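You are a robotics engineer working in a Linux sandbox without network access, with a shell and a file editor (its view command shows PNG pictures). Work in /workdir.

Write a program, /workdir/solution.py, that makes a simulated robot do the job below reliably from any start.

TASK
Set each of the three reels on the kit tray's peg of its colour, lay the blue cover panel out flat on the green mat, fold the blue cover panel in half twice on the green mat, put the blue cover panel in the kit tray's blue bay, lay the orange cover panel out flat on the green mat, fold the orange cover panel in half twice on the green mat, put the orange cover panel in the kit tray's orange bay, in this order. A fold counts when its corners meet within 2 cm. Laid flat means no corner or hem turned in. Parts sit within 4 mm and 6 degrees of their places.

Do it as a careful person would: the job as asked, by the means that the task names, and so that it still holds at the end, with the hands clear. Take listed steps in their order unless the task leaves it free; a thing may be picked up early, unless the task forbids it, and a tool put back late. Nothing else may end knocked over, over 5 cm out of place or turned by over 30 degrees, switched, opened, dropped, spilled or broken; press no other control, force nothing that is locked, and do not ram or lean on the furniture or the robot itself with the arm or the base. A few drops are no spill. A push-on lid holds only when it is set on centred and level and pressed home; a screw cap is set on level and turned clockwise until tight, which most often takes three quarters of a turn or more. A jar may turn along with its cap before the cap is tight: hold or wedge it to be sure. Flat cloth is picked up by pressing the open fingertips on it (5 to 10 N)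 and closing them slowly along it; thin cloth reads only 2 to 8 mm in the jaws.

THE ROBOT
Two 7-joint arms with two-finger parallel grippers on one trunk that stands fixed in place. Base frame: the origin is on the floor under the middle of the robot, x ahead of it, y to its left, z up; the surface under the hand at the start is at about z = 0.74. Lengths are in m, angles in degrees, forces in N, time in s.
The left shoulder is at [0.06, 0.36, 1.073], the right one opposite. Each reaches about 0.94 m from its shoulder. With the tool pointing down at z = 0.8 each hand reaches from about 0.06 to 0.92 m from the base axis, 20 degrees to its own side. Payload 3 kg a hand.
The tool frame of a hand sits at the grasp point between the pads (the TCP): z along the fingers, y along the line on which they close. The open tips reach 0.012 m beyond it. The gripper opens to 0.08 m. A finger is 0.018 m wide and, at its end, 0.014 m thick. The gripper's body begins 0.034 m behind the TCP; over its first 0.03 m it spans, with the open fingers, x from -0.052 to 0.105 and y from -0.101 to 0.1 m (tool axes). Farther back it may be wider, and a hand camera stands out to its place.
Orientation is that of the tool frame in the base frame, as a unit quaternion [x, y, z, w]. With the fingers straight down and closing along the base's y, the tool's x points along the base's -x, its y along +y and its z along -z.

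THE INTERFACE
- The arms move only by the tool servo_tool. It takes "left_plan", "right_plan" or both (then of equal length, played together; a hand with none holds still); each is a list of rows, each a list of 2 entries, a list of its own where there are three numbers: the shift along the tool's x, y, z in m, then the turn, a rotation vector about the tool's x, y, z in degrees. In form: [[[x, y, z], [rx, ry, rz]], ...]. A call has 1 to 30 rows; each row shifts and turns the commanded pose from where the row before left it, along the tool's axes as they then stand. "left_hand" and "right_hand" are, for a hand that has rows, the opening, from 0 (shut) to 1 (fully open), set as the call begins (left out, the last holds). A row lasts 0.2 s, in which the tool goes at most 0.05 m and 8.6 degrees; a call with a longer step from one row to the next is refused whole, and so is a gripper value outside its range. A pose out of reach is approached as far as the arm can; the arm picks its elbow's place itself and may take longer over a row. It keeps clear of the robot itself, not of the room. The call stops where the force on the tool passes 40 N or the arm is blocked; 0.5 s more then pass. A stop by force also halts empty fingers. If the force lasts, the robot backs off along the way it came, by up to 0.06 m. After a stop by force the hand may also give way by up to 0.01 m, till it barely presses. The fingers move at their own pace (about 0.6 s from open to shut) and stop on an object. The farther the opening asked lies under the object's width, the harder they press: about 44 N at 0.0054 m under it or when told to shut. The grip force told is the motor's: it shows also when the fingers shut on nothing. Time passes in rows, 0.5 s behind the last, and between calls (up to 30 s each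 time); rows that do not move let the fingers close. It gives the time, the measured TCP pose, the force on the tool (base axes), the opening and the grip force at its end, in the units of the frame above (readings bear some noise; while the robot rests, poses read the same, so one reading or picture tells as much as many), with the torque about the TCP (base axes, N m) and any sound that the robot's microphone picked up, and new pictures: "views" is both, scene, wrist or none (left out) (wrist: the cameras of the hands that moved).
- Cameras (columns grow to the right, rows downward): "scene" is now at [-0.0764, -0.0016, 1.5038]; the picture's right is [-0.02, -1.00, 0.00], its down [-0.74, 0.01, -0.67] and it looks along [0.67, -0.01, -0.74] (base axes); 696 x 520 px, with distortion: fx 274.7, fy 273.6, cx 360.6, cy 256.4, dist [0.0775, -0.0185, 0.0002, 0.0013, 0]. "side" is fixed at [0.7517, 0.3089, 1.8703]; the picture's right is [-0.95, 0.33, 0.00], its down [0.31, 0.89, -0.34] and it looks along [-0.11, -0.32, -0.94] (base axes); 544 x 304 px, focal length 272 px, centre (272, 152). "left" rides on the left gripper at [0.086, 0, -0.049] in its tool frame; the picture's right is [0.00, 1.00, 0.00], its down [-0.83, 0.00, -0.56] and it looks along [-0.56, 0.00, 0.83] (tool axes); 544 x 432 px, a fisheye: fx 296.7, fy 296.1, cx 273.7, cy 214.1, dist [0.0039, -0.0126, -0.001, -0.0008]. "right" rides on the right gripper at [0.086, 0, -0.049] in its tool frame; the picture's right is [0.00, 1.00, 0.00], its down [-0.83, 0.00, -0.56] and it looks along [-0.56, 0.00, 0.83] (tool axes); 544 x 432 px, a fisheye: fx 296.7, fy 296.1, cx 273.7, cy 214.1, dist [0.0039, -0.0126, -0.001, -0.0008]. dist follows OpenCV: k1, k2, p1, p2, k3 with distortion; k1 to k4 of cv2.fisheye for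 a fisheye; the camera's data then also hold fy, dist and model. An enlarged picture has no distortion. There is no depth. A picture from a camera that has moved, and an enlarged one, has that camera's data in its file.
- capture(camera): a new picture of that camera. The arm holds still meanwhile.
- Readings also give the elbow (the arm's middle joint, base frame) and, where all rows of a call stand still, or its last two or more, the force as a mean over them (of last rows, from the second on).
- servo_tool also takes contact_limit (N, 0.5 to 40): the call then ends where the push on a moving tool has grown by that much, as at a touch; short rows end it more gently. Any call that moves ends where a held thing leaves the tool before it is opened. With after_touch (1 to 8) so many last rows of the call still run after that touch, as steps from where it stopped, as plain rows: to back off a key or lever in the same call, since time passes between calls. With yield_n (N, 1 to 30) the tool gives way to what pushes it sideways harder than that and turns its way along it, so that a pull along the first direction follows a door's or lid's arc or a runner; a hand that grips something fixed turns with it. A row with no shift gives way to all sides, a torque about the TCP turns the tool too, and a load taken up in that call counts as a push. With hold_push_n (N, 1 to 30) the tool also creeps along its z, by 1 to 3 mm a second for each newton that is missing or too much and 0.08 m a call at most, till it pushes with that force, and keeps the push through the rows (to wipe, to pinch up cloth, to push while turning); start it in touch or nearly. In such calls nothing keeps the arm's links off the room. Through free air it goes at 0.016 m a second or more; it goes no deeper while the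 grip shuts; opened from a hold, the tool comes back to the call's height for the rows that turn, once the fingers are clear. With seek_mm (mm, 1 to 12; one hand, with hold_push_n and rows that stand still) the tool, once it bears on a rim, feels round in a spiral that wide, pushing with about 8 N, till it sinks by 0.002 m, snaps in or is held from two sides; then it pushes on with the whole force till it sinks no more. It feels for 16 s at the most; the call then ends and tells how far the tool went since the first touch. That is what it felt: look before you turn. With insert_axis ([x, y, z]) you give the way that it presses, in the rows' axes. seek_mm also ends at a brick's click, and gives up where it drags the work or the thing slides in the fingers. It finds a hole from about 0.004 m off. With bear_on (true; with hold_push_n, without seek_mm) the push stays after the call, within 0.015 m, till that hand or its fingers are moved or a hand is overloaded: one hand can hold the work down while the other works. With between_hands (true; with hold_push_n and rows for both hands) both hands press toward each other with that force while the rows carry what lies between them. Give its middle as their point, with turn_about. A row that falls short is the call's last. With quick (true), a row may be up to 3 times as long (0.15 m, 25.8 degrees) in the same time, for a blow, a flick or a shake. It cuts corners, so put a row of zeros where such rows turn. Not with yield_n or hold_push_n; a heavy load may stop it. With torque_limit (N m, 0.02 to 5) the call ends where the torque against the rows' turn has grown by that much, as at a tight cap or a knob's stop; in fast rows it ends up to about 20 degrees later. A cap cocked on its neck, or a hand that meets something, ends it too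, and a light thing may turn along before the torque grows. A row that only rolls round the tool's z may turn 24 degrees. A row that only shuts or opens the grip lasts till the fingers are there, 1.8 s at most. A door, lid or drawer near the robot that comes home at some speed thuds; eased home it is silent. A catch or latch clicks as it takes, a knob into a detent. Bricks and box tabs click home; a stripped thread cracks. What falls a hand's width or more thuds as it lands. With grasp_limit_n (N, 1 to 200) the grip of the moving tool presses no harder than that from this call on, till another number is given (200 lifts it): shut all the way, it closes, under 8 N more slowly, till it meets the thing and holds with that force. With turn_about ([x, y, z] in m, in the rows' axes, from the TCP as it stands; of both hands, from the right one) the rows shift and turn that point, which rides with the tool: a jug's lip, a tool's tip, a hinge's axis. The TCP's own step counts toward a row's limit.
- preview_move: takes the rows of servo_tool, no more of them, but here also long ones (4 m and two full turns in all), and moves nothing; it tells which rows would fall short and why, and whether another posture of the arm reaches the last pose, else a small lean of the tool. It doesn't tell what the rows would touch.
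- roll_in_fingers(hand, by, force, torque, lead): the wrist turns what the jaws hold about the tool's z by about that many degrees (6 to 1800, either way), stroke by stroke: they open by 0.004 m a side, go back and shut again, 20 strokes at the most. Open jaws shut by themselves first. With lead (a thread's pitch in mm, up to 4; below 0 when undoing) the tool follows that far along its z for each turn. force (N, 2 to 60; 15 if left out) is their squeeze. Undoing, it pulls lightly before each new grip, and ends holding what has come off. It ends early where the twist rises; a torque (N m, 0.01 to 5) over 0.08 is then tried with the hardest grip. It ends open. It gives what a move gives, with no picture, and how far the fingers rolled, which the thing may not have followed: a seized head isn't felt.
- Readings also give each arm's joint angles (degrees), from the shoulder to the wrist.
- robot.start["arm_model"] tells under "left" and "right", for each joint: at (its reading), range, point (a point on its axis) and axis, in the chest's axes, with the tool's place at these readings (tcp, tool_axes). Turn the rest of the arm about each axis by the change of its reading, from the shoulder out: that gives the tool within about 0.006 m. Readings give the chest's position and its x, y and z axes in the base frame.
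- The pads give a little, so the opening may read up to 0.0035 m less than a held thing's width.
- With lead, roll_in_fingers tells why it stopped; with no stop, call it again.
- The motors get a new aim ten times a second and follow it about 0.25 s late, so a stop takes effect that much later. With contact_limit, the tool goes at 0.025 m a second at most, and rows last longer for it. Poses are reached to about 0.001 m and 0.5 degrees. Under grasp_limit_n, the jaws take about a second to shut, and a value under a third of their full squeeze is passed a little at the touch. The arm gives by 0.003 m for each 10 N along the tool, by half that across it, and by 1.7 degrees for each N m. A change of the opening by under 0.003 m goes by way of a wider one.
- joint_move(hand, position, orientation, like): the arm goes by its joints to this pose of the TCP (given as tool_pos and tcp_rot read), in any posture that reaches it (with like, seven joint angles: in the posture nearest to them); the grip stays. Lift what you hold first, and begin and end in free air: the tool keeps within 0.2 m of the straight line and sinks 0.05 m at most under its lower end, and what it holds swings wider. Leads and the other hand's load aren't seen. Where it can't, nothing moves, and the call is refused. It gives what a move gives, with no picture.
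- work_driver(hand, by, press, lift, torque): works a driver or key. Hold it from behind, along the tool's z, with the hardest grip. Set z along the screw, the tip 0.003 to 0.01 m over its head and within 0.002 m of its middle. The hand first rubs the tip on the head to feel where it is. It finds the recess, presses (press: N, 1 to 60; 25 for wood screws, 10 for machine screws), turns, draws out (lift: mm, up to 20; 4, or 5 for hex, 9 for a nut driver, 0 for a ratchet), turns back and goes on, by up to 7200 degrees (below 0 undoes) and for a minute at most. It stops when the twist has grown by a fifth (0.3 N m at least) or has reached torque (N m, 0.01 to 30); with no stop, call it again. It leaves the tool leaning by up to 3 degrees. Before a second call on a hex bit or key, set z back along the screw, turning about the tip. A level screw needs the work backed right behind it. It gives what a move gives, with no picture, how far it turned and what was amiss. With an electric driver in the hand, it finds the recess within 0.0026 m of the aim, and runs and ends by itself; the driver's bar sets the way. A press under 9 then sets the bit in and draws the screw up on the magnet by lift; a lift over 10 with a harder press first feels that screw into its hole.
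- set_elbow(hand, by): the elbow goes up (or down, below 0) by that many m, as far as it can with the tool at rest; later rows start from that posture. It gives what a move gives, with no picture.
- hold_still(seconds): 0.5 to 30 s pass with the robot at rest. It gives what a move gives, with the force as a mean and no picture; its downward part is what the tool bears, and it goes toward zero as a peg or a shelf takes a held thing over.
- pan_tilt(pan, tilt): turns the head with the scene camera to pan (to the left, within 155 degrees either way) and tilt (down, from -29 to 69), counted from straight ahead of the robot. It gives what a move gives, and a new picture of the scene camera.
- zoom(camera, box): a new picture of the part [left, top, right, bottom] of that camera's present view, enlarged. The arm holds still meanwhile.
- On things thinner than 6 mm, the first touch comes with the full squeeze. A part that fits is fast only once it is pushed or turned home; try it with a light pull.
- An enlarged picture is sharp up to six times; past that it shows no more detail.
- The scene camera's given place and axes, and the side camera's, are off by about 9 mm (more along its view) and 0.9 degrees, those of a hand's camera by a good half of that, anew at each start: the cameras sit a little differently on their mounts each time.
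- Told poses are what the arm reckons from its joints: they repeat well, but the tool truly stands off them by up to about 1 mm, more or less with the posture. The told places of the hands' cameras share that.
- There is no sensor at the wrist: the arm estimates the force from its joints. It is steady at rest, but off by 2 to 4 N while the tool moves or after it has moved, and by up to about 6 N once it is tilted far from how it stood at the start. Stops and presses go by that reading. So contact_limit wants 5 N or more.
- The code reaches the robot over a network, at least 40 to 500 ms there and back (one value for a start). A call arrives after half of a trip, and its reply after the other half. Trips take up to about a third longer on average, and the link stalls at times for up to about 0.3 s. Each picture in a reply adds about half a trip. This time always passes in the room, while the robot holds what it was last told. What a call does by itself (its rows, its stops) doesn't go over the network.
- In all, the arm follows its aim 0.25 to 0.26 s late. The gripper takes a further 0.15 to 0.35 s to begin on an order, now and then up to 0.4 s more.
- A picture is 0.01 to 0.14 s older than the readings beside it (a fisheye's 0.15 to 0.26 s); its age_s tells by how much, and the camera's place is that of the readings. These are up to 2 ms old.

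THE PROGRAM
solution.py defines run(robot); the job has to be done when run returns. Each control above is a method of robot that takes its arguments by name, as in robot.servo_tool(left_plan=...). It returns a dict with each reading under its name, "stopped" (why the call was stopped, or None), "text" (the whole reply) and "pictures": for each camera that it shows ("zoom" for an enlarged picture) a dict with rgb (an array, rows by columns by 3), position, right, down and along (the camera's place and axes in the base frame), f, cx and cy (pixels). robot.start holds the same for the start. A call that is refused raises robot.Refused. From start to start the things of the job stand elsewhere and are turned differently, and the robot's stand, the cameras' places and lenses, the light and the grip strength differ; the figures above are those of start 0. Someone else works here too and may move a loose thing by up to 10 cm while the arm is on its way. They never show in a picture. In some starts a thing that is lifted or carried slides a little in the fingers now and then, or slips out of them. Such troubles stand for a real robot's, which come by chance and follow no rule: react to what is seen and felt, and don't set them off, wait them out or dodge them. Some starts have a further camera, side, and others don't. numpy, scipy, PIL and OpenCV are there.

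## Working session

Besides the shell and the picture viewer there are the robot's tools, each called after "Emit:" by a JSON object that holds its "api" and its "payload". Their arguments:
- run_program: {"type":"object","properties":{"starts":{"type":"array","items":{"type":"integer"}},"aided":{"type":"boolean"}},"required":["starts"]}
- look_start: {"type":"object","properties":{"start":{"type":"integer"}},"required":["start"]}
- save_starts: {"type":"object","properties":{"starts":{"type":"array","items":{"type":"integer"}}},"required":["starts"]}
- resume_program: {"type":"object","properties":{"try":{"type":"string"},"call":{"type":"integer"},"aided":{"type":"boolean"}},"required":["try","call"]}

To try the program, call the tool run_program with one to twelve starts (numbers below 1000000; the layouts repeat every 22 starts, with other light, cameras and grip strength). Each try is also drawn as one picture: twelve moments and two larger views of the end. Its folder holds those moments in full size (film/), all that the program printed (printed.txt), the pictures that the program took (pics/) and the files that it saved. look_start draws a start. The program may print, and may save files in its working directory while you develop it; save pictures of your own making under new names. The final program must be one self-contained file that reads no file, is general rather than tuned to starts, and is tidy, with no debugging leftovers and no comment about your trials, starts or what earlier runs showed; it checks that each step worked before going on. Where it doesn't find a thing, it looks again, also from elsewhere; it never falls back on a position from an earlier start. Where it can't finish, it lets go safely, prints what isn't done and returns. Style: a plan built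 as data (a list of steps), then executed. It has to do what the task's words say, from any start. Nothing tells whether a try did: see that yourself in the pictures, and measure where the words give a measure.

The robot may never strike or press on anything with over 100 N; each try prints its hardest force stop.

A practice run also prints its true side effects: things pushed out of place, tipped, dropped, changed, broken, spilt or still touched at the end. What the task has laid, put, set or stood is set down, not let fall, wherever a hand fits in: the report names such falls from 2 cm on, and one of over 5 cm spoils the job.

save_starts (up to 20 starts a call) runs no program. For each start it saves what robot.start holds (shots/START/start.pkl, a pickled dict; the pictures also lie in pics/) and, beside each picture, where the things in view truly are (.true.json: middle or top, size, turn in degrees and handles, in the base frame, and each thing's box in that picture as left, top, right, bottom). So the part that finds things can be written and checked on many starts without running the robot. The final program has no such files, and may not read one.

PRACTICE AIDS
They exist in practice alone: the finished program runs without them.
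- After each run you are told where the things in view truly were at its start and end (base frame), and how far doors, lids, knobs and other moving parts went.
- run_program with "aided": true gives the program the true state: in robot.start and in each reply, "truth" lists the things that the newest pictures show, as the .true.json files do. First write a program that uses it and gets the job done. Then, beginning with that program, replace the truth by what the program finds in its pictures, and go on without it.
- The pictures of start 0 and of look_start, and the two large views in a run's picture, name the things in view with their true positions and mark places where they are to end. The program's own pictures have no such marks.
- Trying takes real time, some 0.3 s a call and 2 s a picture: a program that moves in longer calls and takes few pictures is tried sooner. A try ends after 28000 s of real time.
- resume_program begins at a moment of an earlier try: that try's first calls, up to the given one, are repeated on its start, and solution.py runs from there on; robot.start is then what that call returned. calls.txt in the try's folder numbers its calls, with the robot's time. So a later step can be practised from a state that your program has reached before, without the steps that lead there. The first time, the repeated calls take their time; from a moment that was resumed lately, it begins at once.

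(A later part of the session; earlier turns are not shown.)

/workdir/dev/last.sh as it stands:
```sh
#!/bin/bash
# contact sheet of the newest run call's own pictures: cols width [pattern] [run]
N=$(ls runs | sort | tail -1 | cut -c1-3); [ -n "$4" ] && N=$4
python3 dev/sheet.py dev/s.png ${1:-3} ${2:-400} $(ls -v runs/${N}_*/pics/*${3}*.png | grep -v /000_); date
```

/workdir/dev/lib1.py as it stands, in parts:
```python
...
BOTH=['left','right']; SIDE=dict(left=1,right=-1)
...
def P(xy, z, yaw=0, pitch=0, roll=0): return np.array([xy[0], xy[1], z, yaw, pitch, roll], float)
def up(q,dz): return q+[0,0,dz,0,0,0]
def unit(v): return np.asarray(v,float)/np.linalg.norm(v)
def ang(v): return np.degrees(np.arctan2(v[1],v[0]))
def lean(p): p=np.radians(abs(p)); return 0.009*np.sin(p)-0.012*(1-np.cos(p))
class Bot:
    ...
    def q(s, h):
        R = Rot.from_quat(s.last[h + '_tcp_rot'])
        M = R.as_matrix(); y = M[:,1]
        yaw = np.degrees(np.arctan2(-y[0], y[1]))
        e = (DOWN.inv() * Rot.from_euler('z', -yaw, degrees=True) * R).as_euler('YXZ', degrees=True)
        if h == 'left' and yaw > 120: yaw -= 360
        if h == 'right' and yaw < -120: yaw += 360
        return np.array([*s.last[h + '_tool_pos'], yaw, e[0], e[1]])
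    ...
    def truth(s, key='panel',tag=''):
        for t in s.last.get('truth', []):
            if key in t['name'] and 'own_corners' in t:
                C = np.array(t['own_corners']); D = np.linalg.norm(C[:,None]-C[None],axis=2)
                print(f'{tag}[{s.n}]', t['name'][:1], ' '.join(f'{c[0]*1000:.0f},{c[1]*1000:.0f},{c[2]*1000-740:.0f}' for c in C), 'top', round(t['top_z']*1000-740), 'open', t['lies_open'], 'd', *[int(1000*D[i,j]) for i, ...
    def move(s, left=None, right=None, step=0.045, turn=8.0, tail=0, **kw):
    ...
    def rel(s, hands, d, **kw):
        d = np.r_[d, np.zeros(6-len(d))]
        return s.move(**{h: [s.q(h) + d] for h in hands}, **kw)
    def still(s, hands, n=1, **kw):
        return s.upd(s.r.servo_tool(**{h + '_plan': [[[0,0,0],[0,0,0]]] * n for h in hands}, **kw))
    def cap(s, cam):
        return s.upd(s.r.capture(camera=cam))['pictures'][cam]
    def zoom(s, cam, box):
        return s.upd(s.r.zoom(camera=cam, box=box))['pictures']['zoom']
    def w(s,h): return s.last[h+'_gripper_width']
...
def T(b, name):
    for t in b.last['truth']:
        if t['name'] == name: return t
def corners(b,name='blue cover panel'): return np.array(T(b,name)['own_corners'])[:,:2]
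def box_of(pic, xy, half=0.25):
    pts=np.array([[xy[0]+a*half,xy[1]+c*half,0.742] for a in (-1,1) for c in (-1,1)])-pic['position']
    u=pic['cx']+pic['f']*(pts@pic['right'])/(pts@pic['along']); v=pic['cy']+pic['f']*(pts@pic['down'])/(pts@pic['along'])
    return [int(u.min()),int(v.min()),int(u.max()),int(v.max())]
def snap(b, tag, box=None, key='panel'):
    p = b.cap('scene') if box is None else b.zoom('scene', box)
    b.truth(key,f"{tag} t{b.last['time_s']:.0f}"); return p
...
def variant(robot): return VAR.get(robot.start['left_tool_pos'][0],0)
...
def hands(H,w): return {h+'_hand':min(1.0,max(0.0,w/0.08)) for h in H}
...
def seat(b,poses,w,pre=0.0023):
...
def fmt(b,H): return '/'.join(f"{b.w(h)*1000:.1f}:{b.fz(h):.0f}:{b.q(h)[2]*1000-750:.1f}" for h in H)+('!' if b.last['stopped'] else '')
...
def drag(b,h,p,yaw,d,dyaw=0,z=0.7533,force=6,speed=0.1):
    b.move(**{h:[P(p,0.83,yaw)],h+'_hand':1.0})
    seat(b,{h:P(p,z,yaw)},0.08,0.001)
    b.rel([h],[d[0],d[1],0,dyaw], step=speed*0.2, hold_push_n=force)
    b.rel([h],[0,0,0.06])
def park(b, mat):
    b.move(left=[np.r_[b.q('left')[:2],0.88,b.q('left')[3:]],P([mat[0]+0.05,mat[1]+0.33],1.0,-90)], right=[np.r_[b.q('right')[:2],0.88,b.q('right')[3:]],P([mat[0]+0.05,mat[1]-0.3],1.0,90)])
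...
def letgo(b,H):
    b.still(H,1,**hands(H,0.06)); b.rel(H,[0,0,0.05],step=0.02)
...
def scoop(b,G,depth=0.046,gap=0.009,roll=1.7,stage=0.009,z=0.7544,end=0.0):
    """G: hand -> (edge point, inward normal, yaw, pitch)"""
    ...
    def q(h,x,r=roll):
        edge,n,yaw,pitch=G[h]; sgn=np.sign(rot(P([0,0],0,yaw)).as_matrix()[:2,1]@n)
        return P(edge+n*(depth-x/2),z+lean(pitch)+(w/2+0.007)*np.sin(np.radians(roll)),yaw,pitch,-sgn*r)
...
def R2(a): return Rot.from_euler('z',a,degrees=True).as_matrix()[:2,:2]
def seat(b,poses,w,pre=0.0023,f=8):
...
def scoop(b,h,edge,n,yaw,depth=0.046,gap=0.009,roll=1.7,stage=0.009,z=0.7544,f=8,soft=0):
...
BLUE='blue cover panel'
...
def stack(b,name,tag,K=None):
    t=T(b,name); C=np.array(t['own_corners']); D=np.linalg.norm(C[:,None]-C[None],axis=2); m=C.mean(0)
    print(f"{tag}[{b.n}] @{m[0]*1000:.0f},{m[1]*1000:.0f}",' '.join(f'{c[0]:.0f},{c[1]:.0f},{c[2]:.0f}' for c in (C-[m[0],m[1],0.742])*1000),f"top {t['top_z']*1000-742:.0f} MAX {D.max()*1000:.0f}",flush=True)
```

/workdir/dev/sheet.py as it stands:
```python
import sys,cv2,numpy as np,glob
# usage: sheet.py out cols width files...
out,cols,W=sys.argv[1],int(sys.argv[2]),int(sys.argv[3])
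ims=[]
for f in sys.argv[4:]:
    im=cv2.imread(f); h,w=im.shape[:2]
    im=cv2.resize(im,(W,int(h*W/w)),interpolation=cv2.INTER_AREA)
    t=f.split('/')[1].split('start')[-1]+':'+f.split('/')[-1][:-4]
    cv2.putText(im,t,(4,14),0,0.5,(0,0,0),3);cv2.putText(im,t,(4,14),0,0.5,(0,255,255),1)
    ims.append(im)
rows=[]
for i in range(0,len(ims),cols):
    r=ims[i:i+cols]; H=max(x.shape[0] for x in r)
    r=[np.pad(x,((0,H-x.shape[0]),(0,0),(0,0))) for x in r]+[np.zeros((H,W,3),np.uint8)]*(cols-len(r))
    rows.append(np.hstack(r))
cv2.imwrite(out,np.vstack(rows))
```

Emit:
{"api": "run_program", "payload": {"starts": [3,11], "aided": true}}

```text
start 3: the program ran to its end; ended at 98 s after 58 calls; force stops 0; side effects: none; picture: runs/038_start3/film.png
truly, at the start (base frame, m): kit tray middle [0.55, -0.21, 0.777], turned -4.0 degrees; orange thread reel middle [0.819, -0.009, 0.765], turned -60.0 degrees; blue thread reel middle [0.723, 0.074, 0.765], turned 174.0 degrees; elastic reel middle [0.781, -0.124, 0.757], turned 43.0 degrees; blue cover panel middle [0.46, 0.274, 0.739], its own corners [[0.326, 0.45, 0.714], [0.33, 0.109, 0.714], [0.597, 0.103, 0.742], [0.594, 0.445, 0.742]], 100% lying open; green mat top [0.54, -0.035, 0.742], turned -90.0 degrees; kit tray's blue bay top [0.542, -0.325, 0.746], turned -4.0 degrees; orange cover panel middle [0.687, 0.26, 0.741], its own corners [[0.863, 0.114, 0.74], [0.798, 0.449, 0.74], [0.52, 0.402, 0.743], [0.585, 0.068, 0.742]], 100% lying open; kit tray's orange bay top [0.557, -0.094, 0.746], turned -4.0 degrees
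truly, at the end (base frame, m): kit tray middle [0.55, -0.21, 0.777], turned -4.0 degrees; orange thread reel middle [0.819, -0.009, 0.765], turned -60.0 degrees; blue thread reel middle [0.723, 0.074, 0.765], turned 174.0 degrees; elastic reel middle [0.781, -0.124, 0.757], turned 43.0 degrees; blue cover panel middle [0.476, 0.292, 0.742], its own corners [[0.319, 0.452, 0.722], [0.363, 0.113, 0.74], [0.64, 0.164, 0.742], [0.595, 0.446, 0.741]], 93% lying open; green mat top [0.54, -0.035, 0.742], turned -90.0 degrees; kit tray's blue bay top [0.542, -0.325, 0.746], turned -4.0 degrees; orange cover panel middle [0.653, 0.287, 0.745], its own corners [[0.811, 0.126, 0.74], [0.768, 0.466, 0.74], [0.493, 0.415, 0.745], [0.543, 0.136, 0.742]], 91% lying open; kit tray's orange bay top [0.557, -0.094, 0.746], turned -4.0 degrees
8 12 0.055 55.1:6:3.8 9.6:6:3.9 2.6:6:3.9 tops [32, 40]
3 12 0.055 55.4:3:3.9 10.1:4:3.9 2.6:4:3.9 tops [33, 45]
16 30 0.055 54.6:14:3.8 7.5:14:4.0 2.3:13:3.9 tops [37, 39]
28 60 0.055 55.1:28:3.7 2.6:26:3.8 2.6:26:3.8 tops [29, 36]
8 200 0.075 75.4:7:3.8 3.4:6:4.2 3.4:6:4.2 tops [39, 50]

start 11: the program ran to its end; ended at 93 s after 56 calls; force stops 0; side effects: none; picture: runs/038_start11/film.png
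truly, at the start (base frame, m): kit tray middle [0.582, -0.393, 0.775], turned -100.0 degrees; orange thread reel middle [0.435, -0.108, 0.767], turned -1.0 degrees; blue thread reel middle [0.738, -0.027, 0.765], turned -67.0 degrees; elastic reel middle [0.585, -0.076, 0.759], turned -107.0 degrees; blue cover panel middle [0.424, 0.368, 0.74], its own corners [[0.282, 0.547, 0.737], [0.279, 0.206, 0.731], [0.558, 0.194, 0.743], [0.562, 0.535, 0.741]], 100% lying open; green mat top [0.49, 0.015, 0.742], turned -90.0 degrees; kit tray's blue bay top [0.468, -0.373, 0.744], turned -100.0 degrees; orange cover panel middle [0.666, 0.338, 0.741], its own corners [[0.862, 0.22, 0.741], [0.748, 0.541, 0.74], [0.48, 0.454, 0.742], [0.595, 0.133, 0.742]], 100% lying open; kit tray's orange bay top [0.696, -0.413, 0.744], turned -100.0 degrees
truly, at the end (base frame, m): kit tray middle [0.582, -0.393, 0.775], turned -100.0 degrees; orange thread reel middle [0.435, -0.108, 0.767], turned -1.0 degrees; blue thread reel middle [0.738, -0.027, 0.765], turned -67.0 degrees; elastic reel middle [0.585, -0.076, 0.759], turned -107.0 degrees; blue cover panel middle [0.445, 0.37, 0.743], its own corners [[0.307, 0.55, 0.74], [0.314, 0.208, 0.74], [0.576, 0.21, 0.74], [0.586, 0.511, 0.74]], 92% lying open; green mat top [0.49, 0.015, 0.742], turned -90.0 degrees; kit tray's blue bay top [0.468, -0.373, 0.744], turned -100.0 degrees; orange cover panel middle [0.638, 0.358, 0.745], its own corners [[0.815, 0.219, 0.74], [0.724, 0.549, 0.74], [0.465, 0.453, 0.741], [0.533, 0.21, 0.741]], 89% lying open; kit tray's orange bay top [0.696, -0.413, 0.744], turned -100.0 degrees
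8 12 0.055 55.1:6:4.1 2.6:6:4.1 2.3:6:4.1 tops [34, 43]
3 12 0.055 55.1:4:4.3 2.9:4:4.4 2.6:4:4.5 tops [31, 40]
16 30 0.055 55.4:14:4.1 2.6:14:4.0 2.3:14:4.1 tops [32, 42]
28 60 0.055 55.4:26:4.2 3.8:24:4.2 3.8:25:4.2 tops [30, 31]
8 200 0.075 75.4:8:4.0 2.6:7:3.9 2.6:7:3.9 tops [47, 54]
```

```bash
cd /workdir; ./dev/last.sh 5 300
```

```text
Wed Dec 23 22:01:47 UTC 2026
```

View /workdir/dev/s.png

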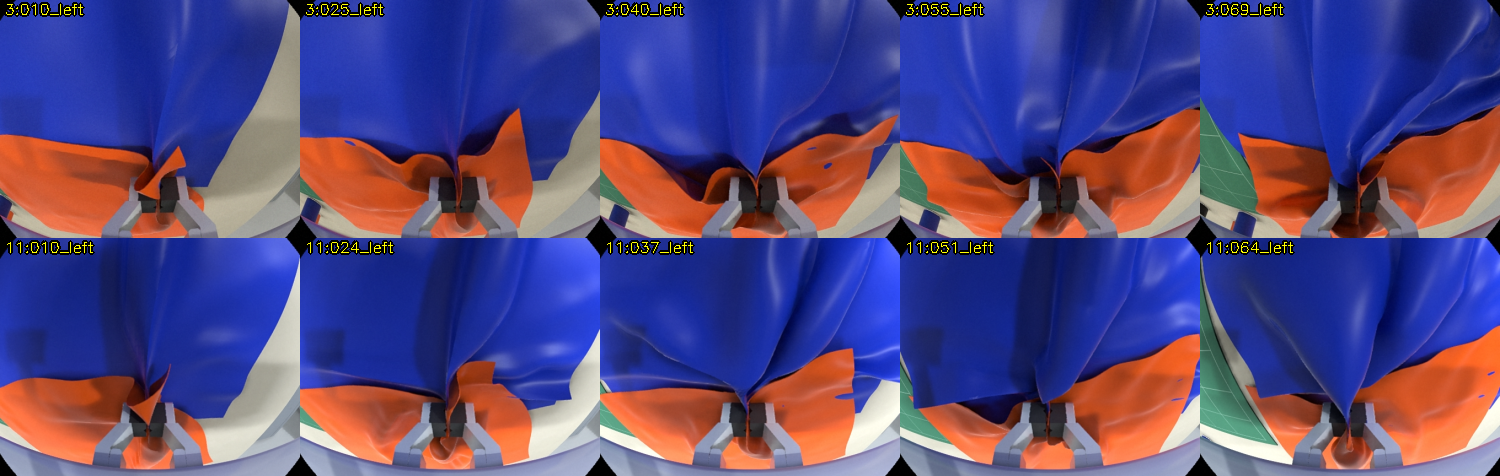

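```bash
cd /workdir
cat >> dev/lib1.py <<'EOF'
def pinch(b,poses,w=0.055,f=8):
    H=list(poses); seat(b,poses,w,f=f); log=[fmt(b,H)]
    b.still(H,1,grasp_limit_n=1.5*f,**hands(H,0)); log.append(fmt(b,H))
    b.still(H,2,grasp_limit_n=200,**hands(H,0)); log.append(fmt(b,H))
    print('PINCH',*log,f'[{b.n}]',flush=True)
def pair(c,d,a,z,PT=8):
    """left hand at angle a from centre c, right opposite, cameras outward"""
    e=R2(a)[:,0]; return dict(left=P(c+d*e,z,a-180,-PT),right=P(c-d*e,z,a,-PT))
def both(b,ways,**kw): return b.move(left=[w['left'] for w in ways],right=[w['right'] for w in ways],**kw)
def fold1(b,mat,an=0.002,af=0.002,PT=8,name=BLUE,over=0.028):
    C=corners(b,name); C=C[np.argsort(C[:,0])]; N=C[:2].mean(0); F=C[2:].mean(0); e=unit(F-N); n=np.array([-e[1],e[0]])
    R=F-0.006*e+af*n; L=N+0.024*e+an*n; d=np.linalg.norm(L-R)/2; z=0.7553+lean(PT); c=(L+R)/2; a=ang(L-R)%360
    both(b,[pair(c,d+0.02,a-20,0.87)])
    pinch(b,pair(c,d,a,z))
    end=mat+[-0.015,0.195+over-0.156]
    both(b,[pair(c,d,a,0.80),pair(c,d,a,0.94)]+[pair(c+(end+[0,0.1]-c)*k/6,d,a*(1-k/6),0.945) for k in range(1,7)],step=0.03)
    both(b,[pair(end+[0,y],d,0,z) for y,z in [(0.21,0.92),(0.17,0.885),(0.04,0.78),(0,0.765)]],step=0.025)
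    letgo(b,BOTH)
    both(b,[pair(end,d,0,0.88),pair(end+[0.03,0.05],0.25,90,0.98)])
def fold2(b,mat,name=BLUE,table=False,f=8,w=0.055,PT=8,q=0.150):
    C=corners(b,name); C=C[np.argsort(C[:,0])]; A=C[:2].mean(0); B=C[2:].mean(0); M=(A+B)/2; u=unit(B-A); n=np.array([-u[1],u[0]]); a=ang(n)
    d=(q-0.018)/2; c=M-n*(0.018+d); zt=0.7540+lean(PT)
    both(b,[pair(c,d+0.04,a,0.87)])
    G=pair(c,d,a,zt)
    if table:
        pinch(b,dict(left=G['left']),w,f); c=c+n*0.145; G=pair(c,d,a,zt)
        b.move(left=[up(b.q('left'),0.004),up(G['left'],0.002)],step=0.015); b.cap('left'); b.truth(name,'dragged')
        b.move(right=[up(G['right'],0.08)]); pinch(b,dict(right=G['right']),w,f)
    else:
        G['right'][2]+=0.002; pinch(b,G,w,f)
    b.zoom('left',[130,150,414,432]); b.zoom('right',[130,150,414,432]); b.truth(name,'pinched')
    end=mat+[0.07,0.03]
    both(b,[pair(c,d,a,0.80),pair(c,d,a,0.90),pair(end-[0.1,0],d,90,0.91)],step=0.025); b.cap('scene'); stack(b,name,'hang')
    both(b,[pair(end-[x,0],d,90,z) for x,z in [(0.18,0.89),(0.145,0.86),(0.035,0.778),(0,0.766)]],step=0.025)
    b.cap('left'); stack(b,name,'held')
    letgo(b,BOTH); both(b,[pair(end,d,90,0.88),pair(end,0.3,90,0.98)])
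def carry(b,mat,name=BLUE,depth=0.04,**kw):
    h='right'; K=corners(b,name).mean(0); b.cap('scene'); bay=T(b,"kit tray's blue bay"); c=np.array(bay['top'][:2]); out=unit(c-np.array(T(b,'kit tray')['centre'][:2]))
    n=np.array([-1.,0]); E=K+[0.135,-0.083]; yaw=90; L=0.137; turn=ang(out); m=R2(turn)@n
    b.move(right=[P(E,0.86,yaw)])
    scoop(b,h,E,n,yaw,depth=depth,roll=2.4,**kw); b.zoom(h,[130,150,414,432]); stack(b,name,'scooped')
    g=b.q(h)[:2]; y2=yaw+turn; F=L-depth; e=c-m*(L/2-depth+0.002)
    b.move(right=[P(g+n*0.02,0.80,yaw),P(g+n*0.07,0.83+F,yaw),P(e+m*(F+0.005),0.83+F,y2)],step=0.025)
    b.move(right=[P(e+m*F*s,0.764+F*z,y2) for s,z in ((1.05,1.26),(0.65,0.69),(0.12,0.17),(0,0))],step=0.02)
    b.rel([h],-m*0.012,step=0.01,**hands([h],0.035)); b.rel([h],[0,0,0.07]); b.cap(h); stack(b,name,'in bay')
EOF
cat > dev/e13.py <<'EOF'
def run(robot):
    V=variant(robot); print('variant',V)
    b = Bot(robot); mat=np.array(T(b,'green mat')['top'][:2]); BOX=box_of(robot.start['pictures']['scene'],mat+[0,0.05],0.22)
    O=np.array(T(b,'orange cover panel')['centre'][:2]); C=corners(b)
    b.move(right=[P([0.45,-0.2],0.95,90)])
    drag(b,'left',O+[0.04,0.10],-45,[0.125,0.08])
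    a=ang(C[2]-C[1])
    drag(b,'left',(C[2]+C[3])/2-[0.03,0],a,[0.085,0],-a,speed=0.06)
    b.move(left=[P([0.5,0.35],0.95,-90)])
    b.cap('left'); C=corners(b); a=ang(C[2]-C[1]); p=(C[1]+C[2])/2+[0,0.02]
    drag(b,'right',p,90+a,mat+[0,-0.15]-p,-a,z=0.7553,force=7,speed=0.06)
    park(b,mat); b.cap('scene')
    fold1(b,mat,[0.002,-0.001][V%2],[0.002,0.005,0.0035][V%3])
    snap(b,'fold1',BOX,BLUE)
    fold2(b,mat,table=V>=6,f=[8,8,16][V//2%3],w=[0.055,0.045,0.055][V//2%3])
    b.zoom('scene',BOX); stack(b,BLUE,'fold2')
    carry(b,mat,ease=[0,0.02][V%2])
EOF
cat dev/lib1.py dev/e13.py > solution.py; python3 -m py_compile solution.py
```

```text
(no output)
```

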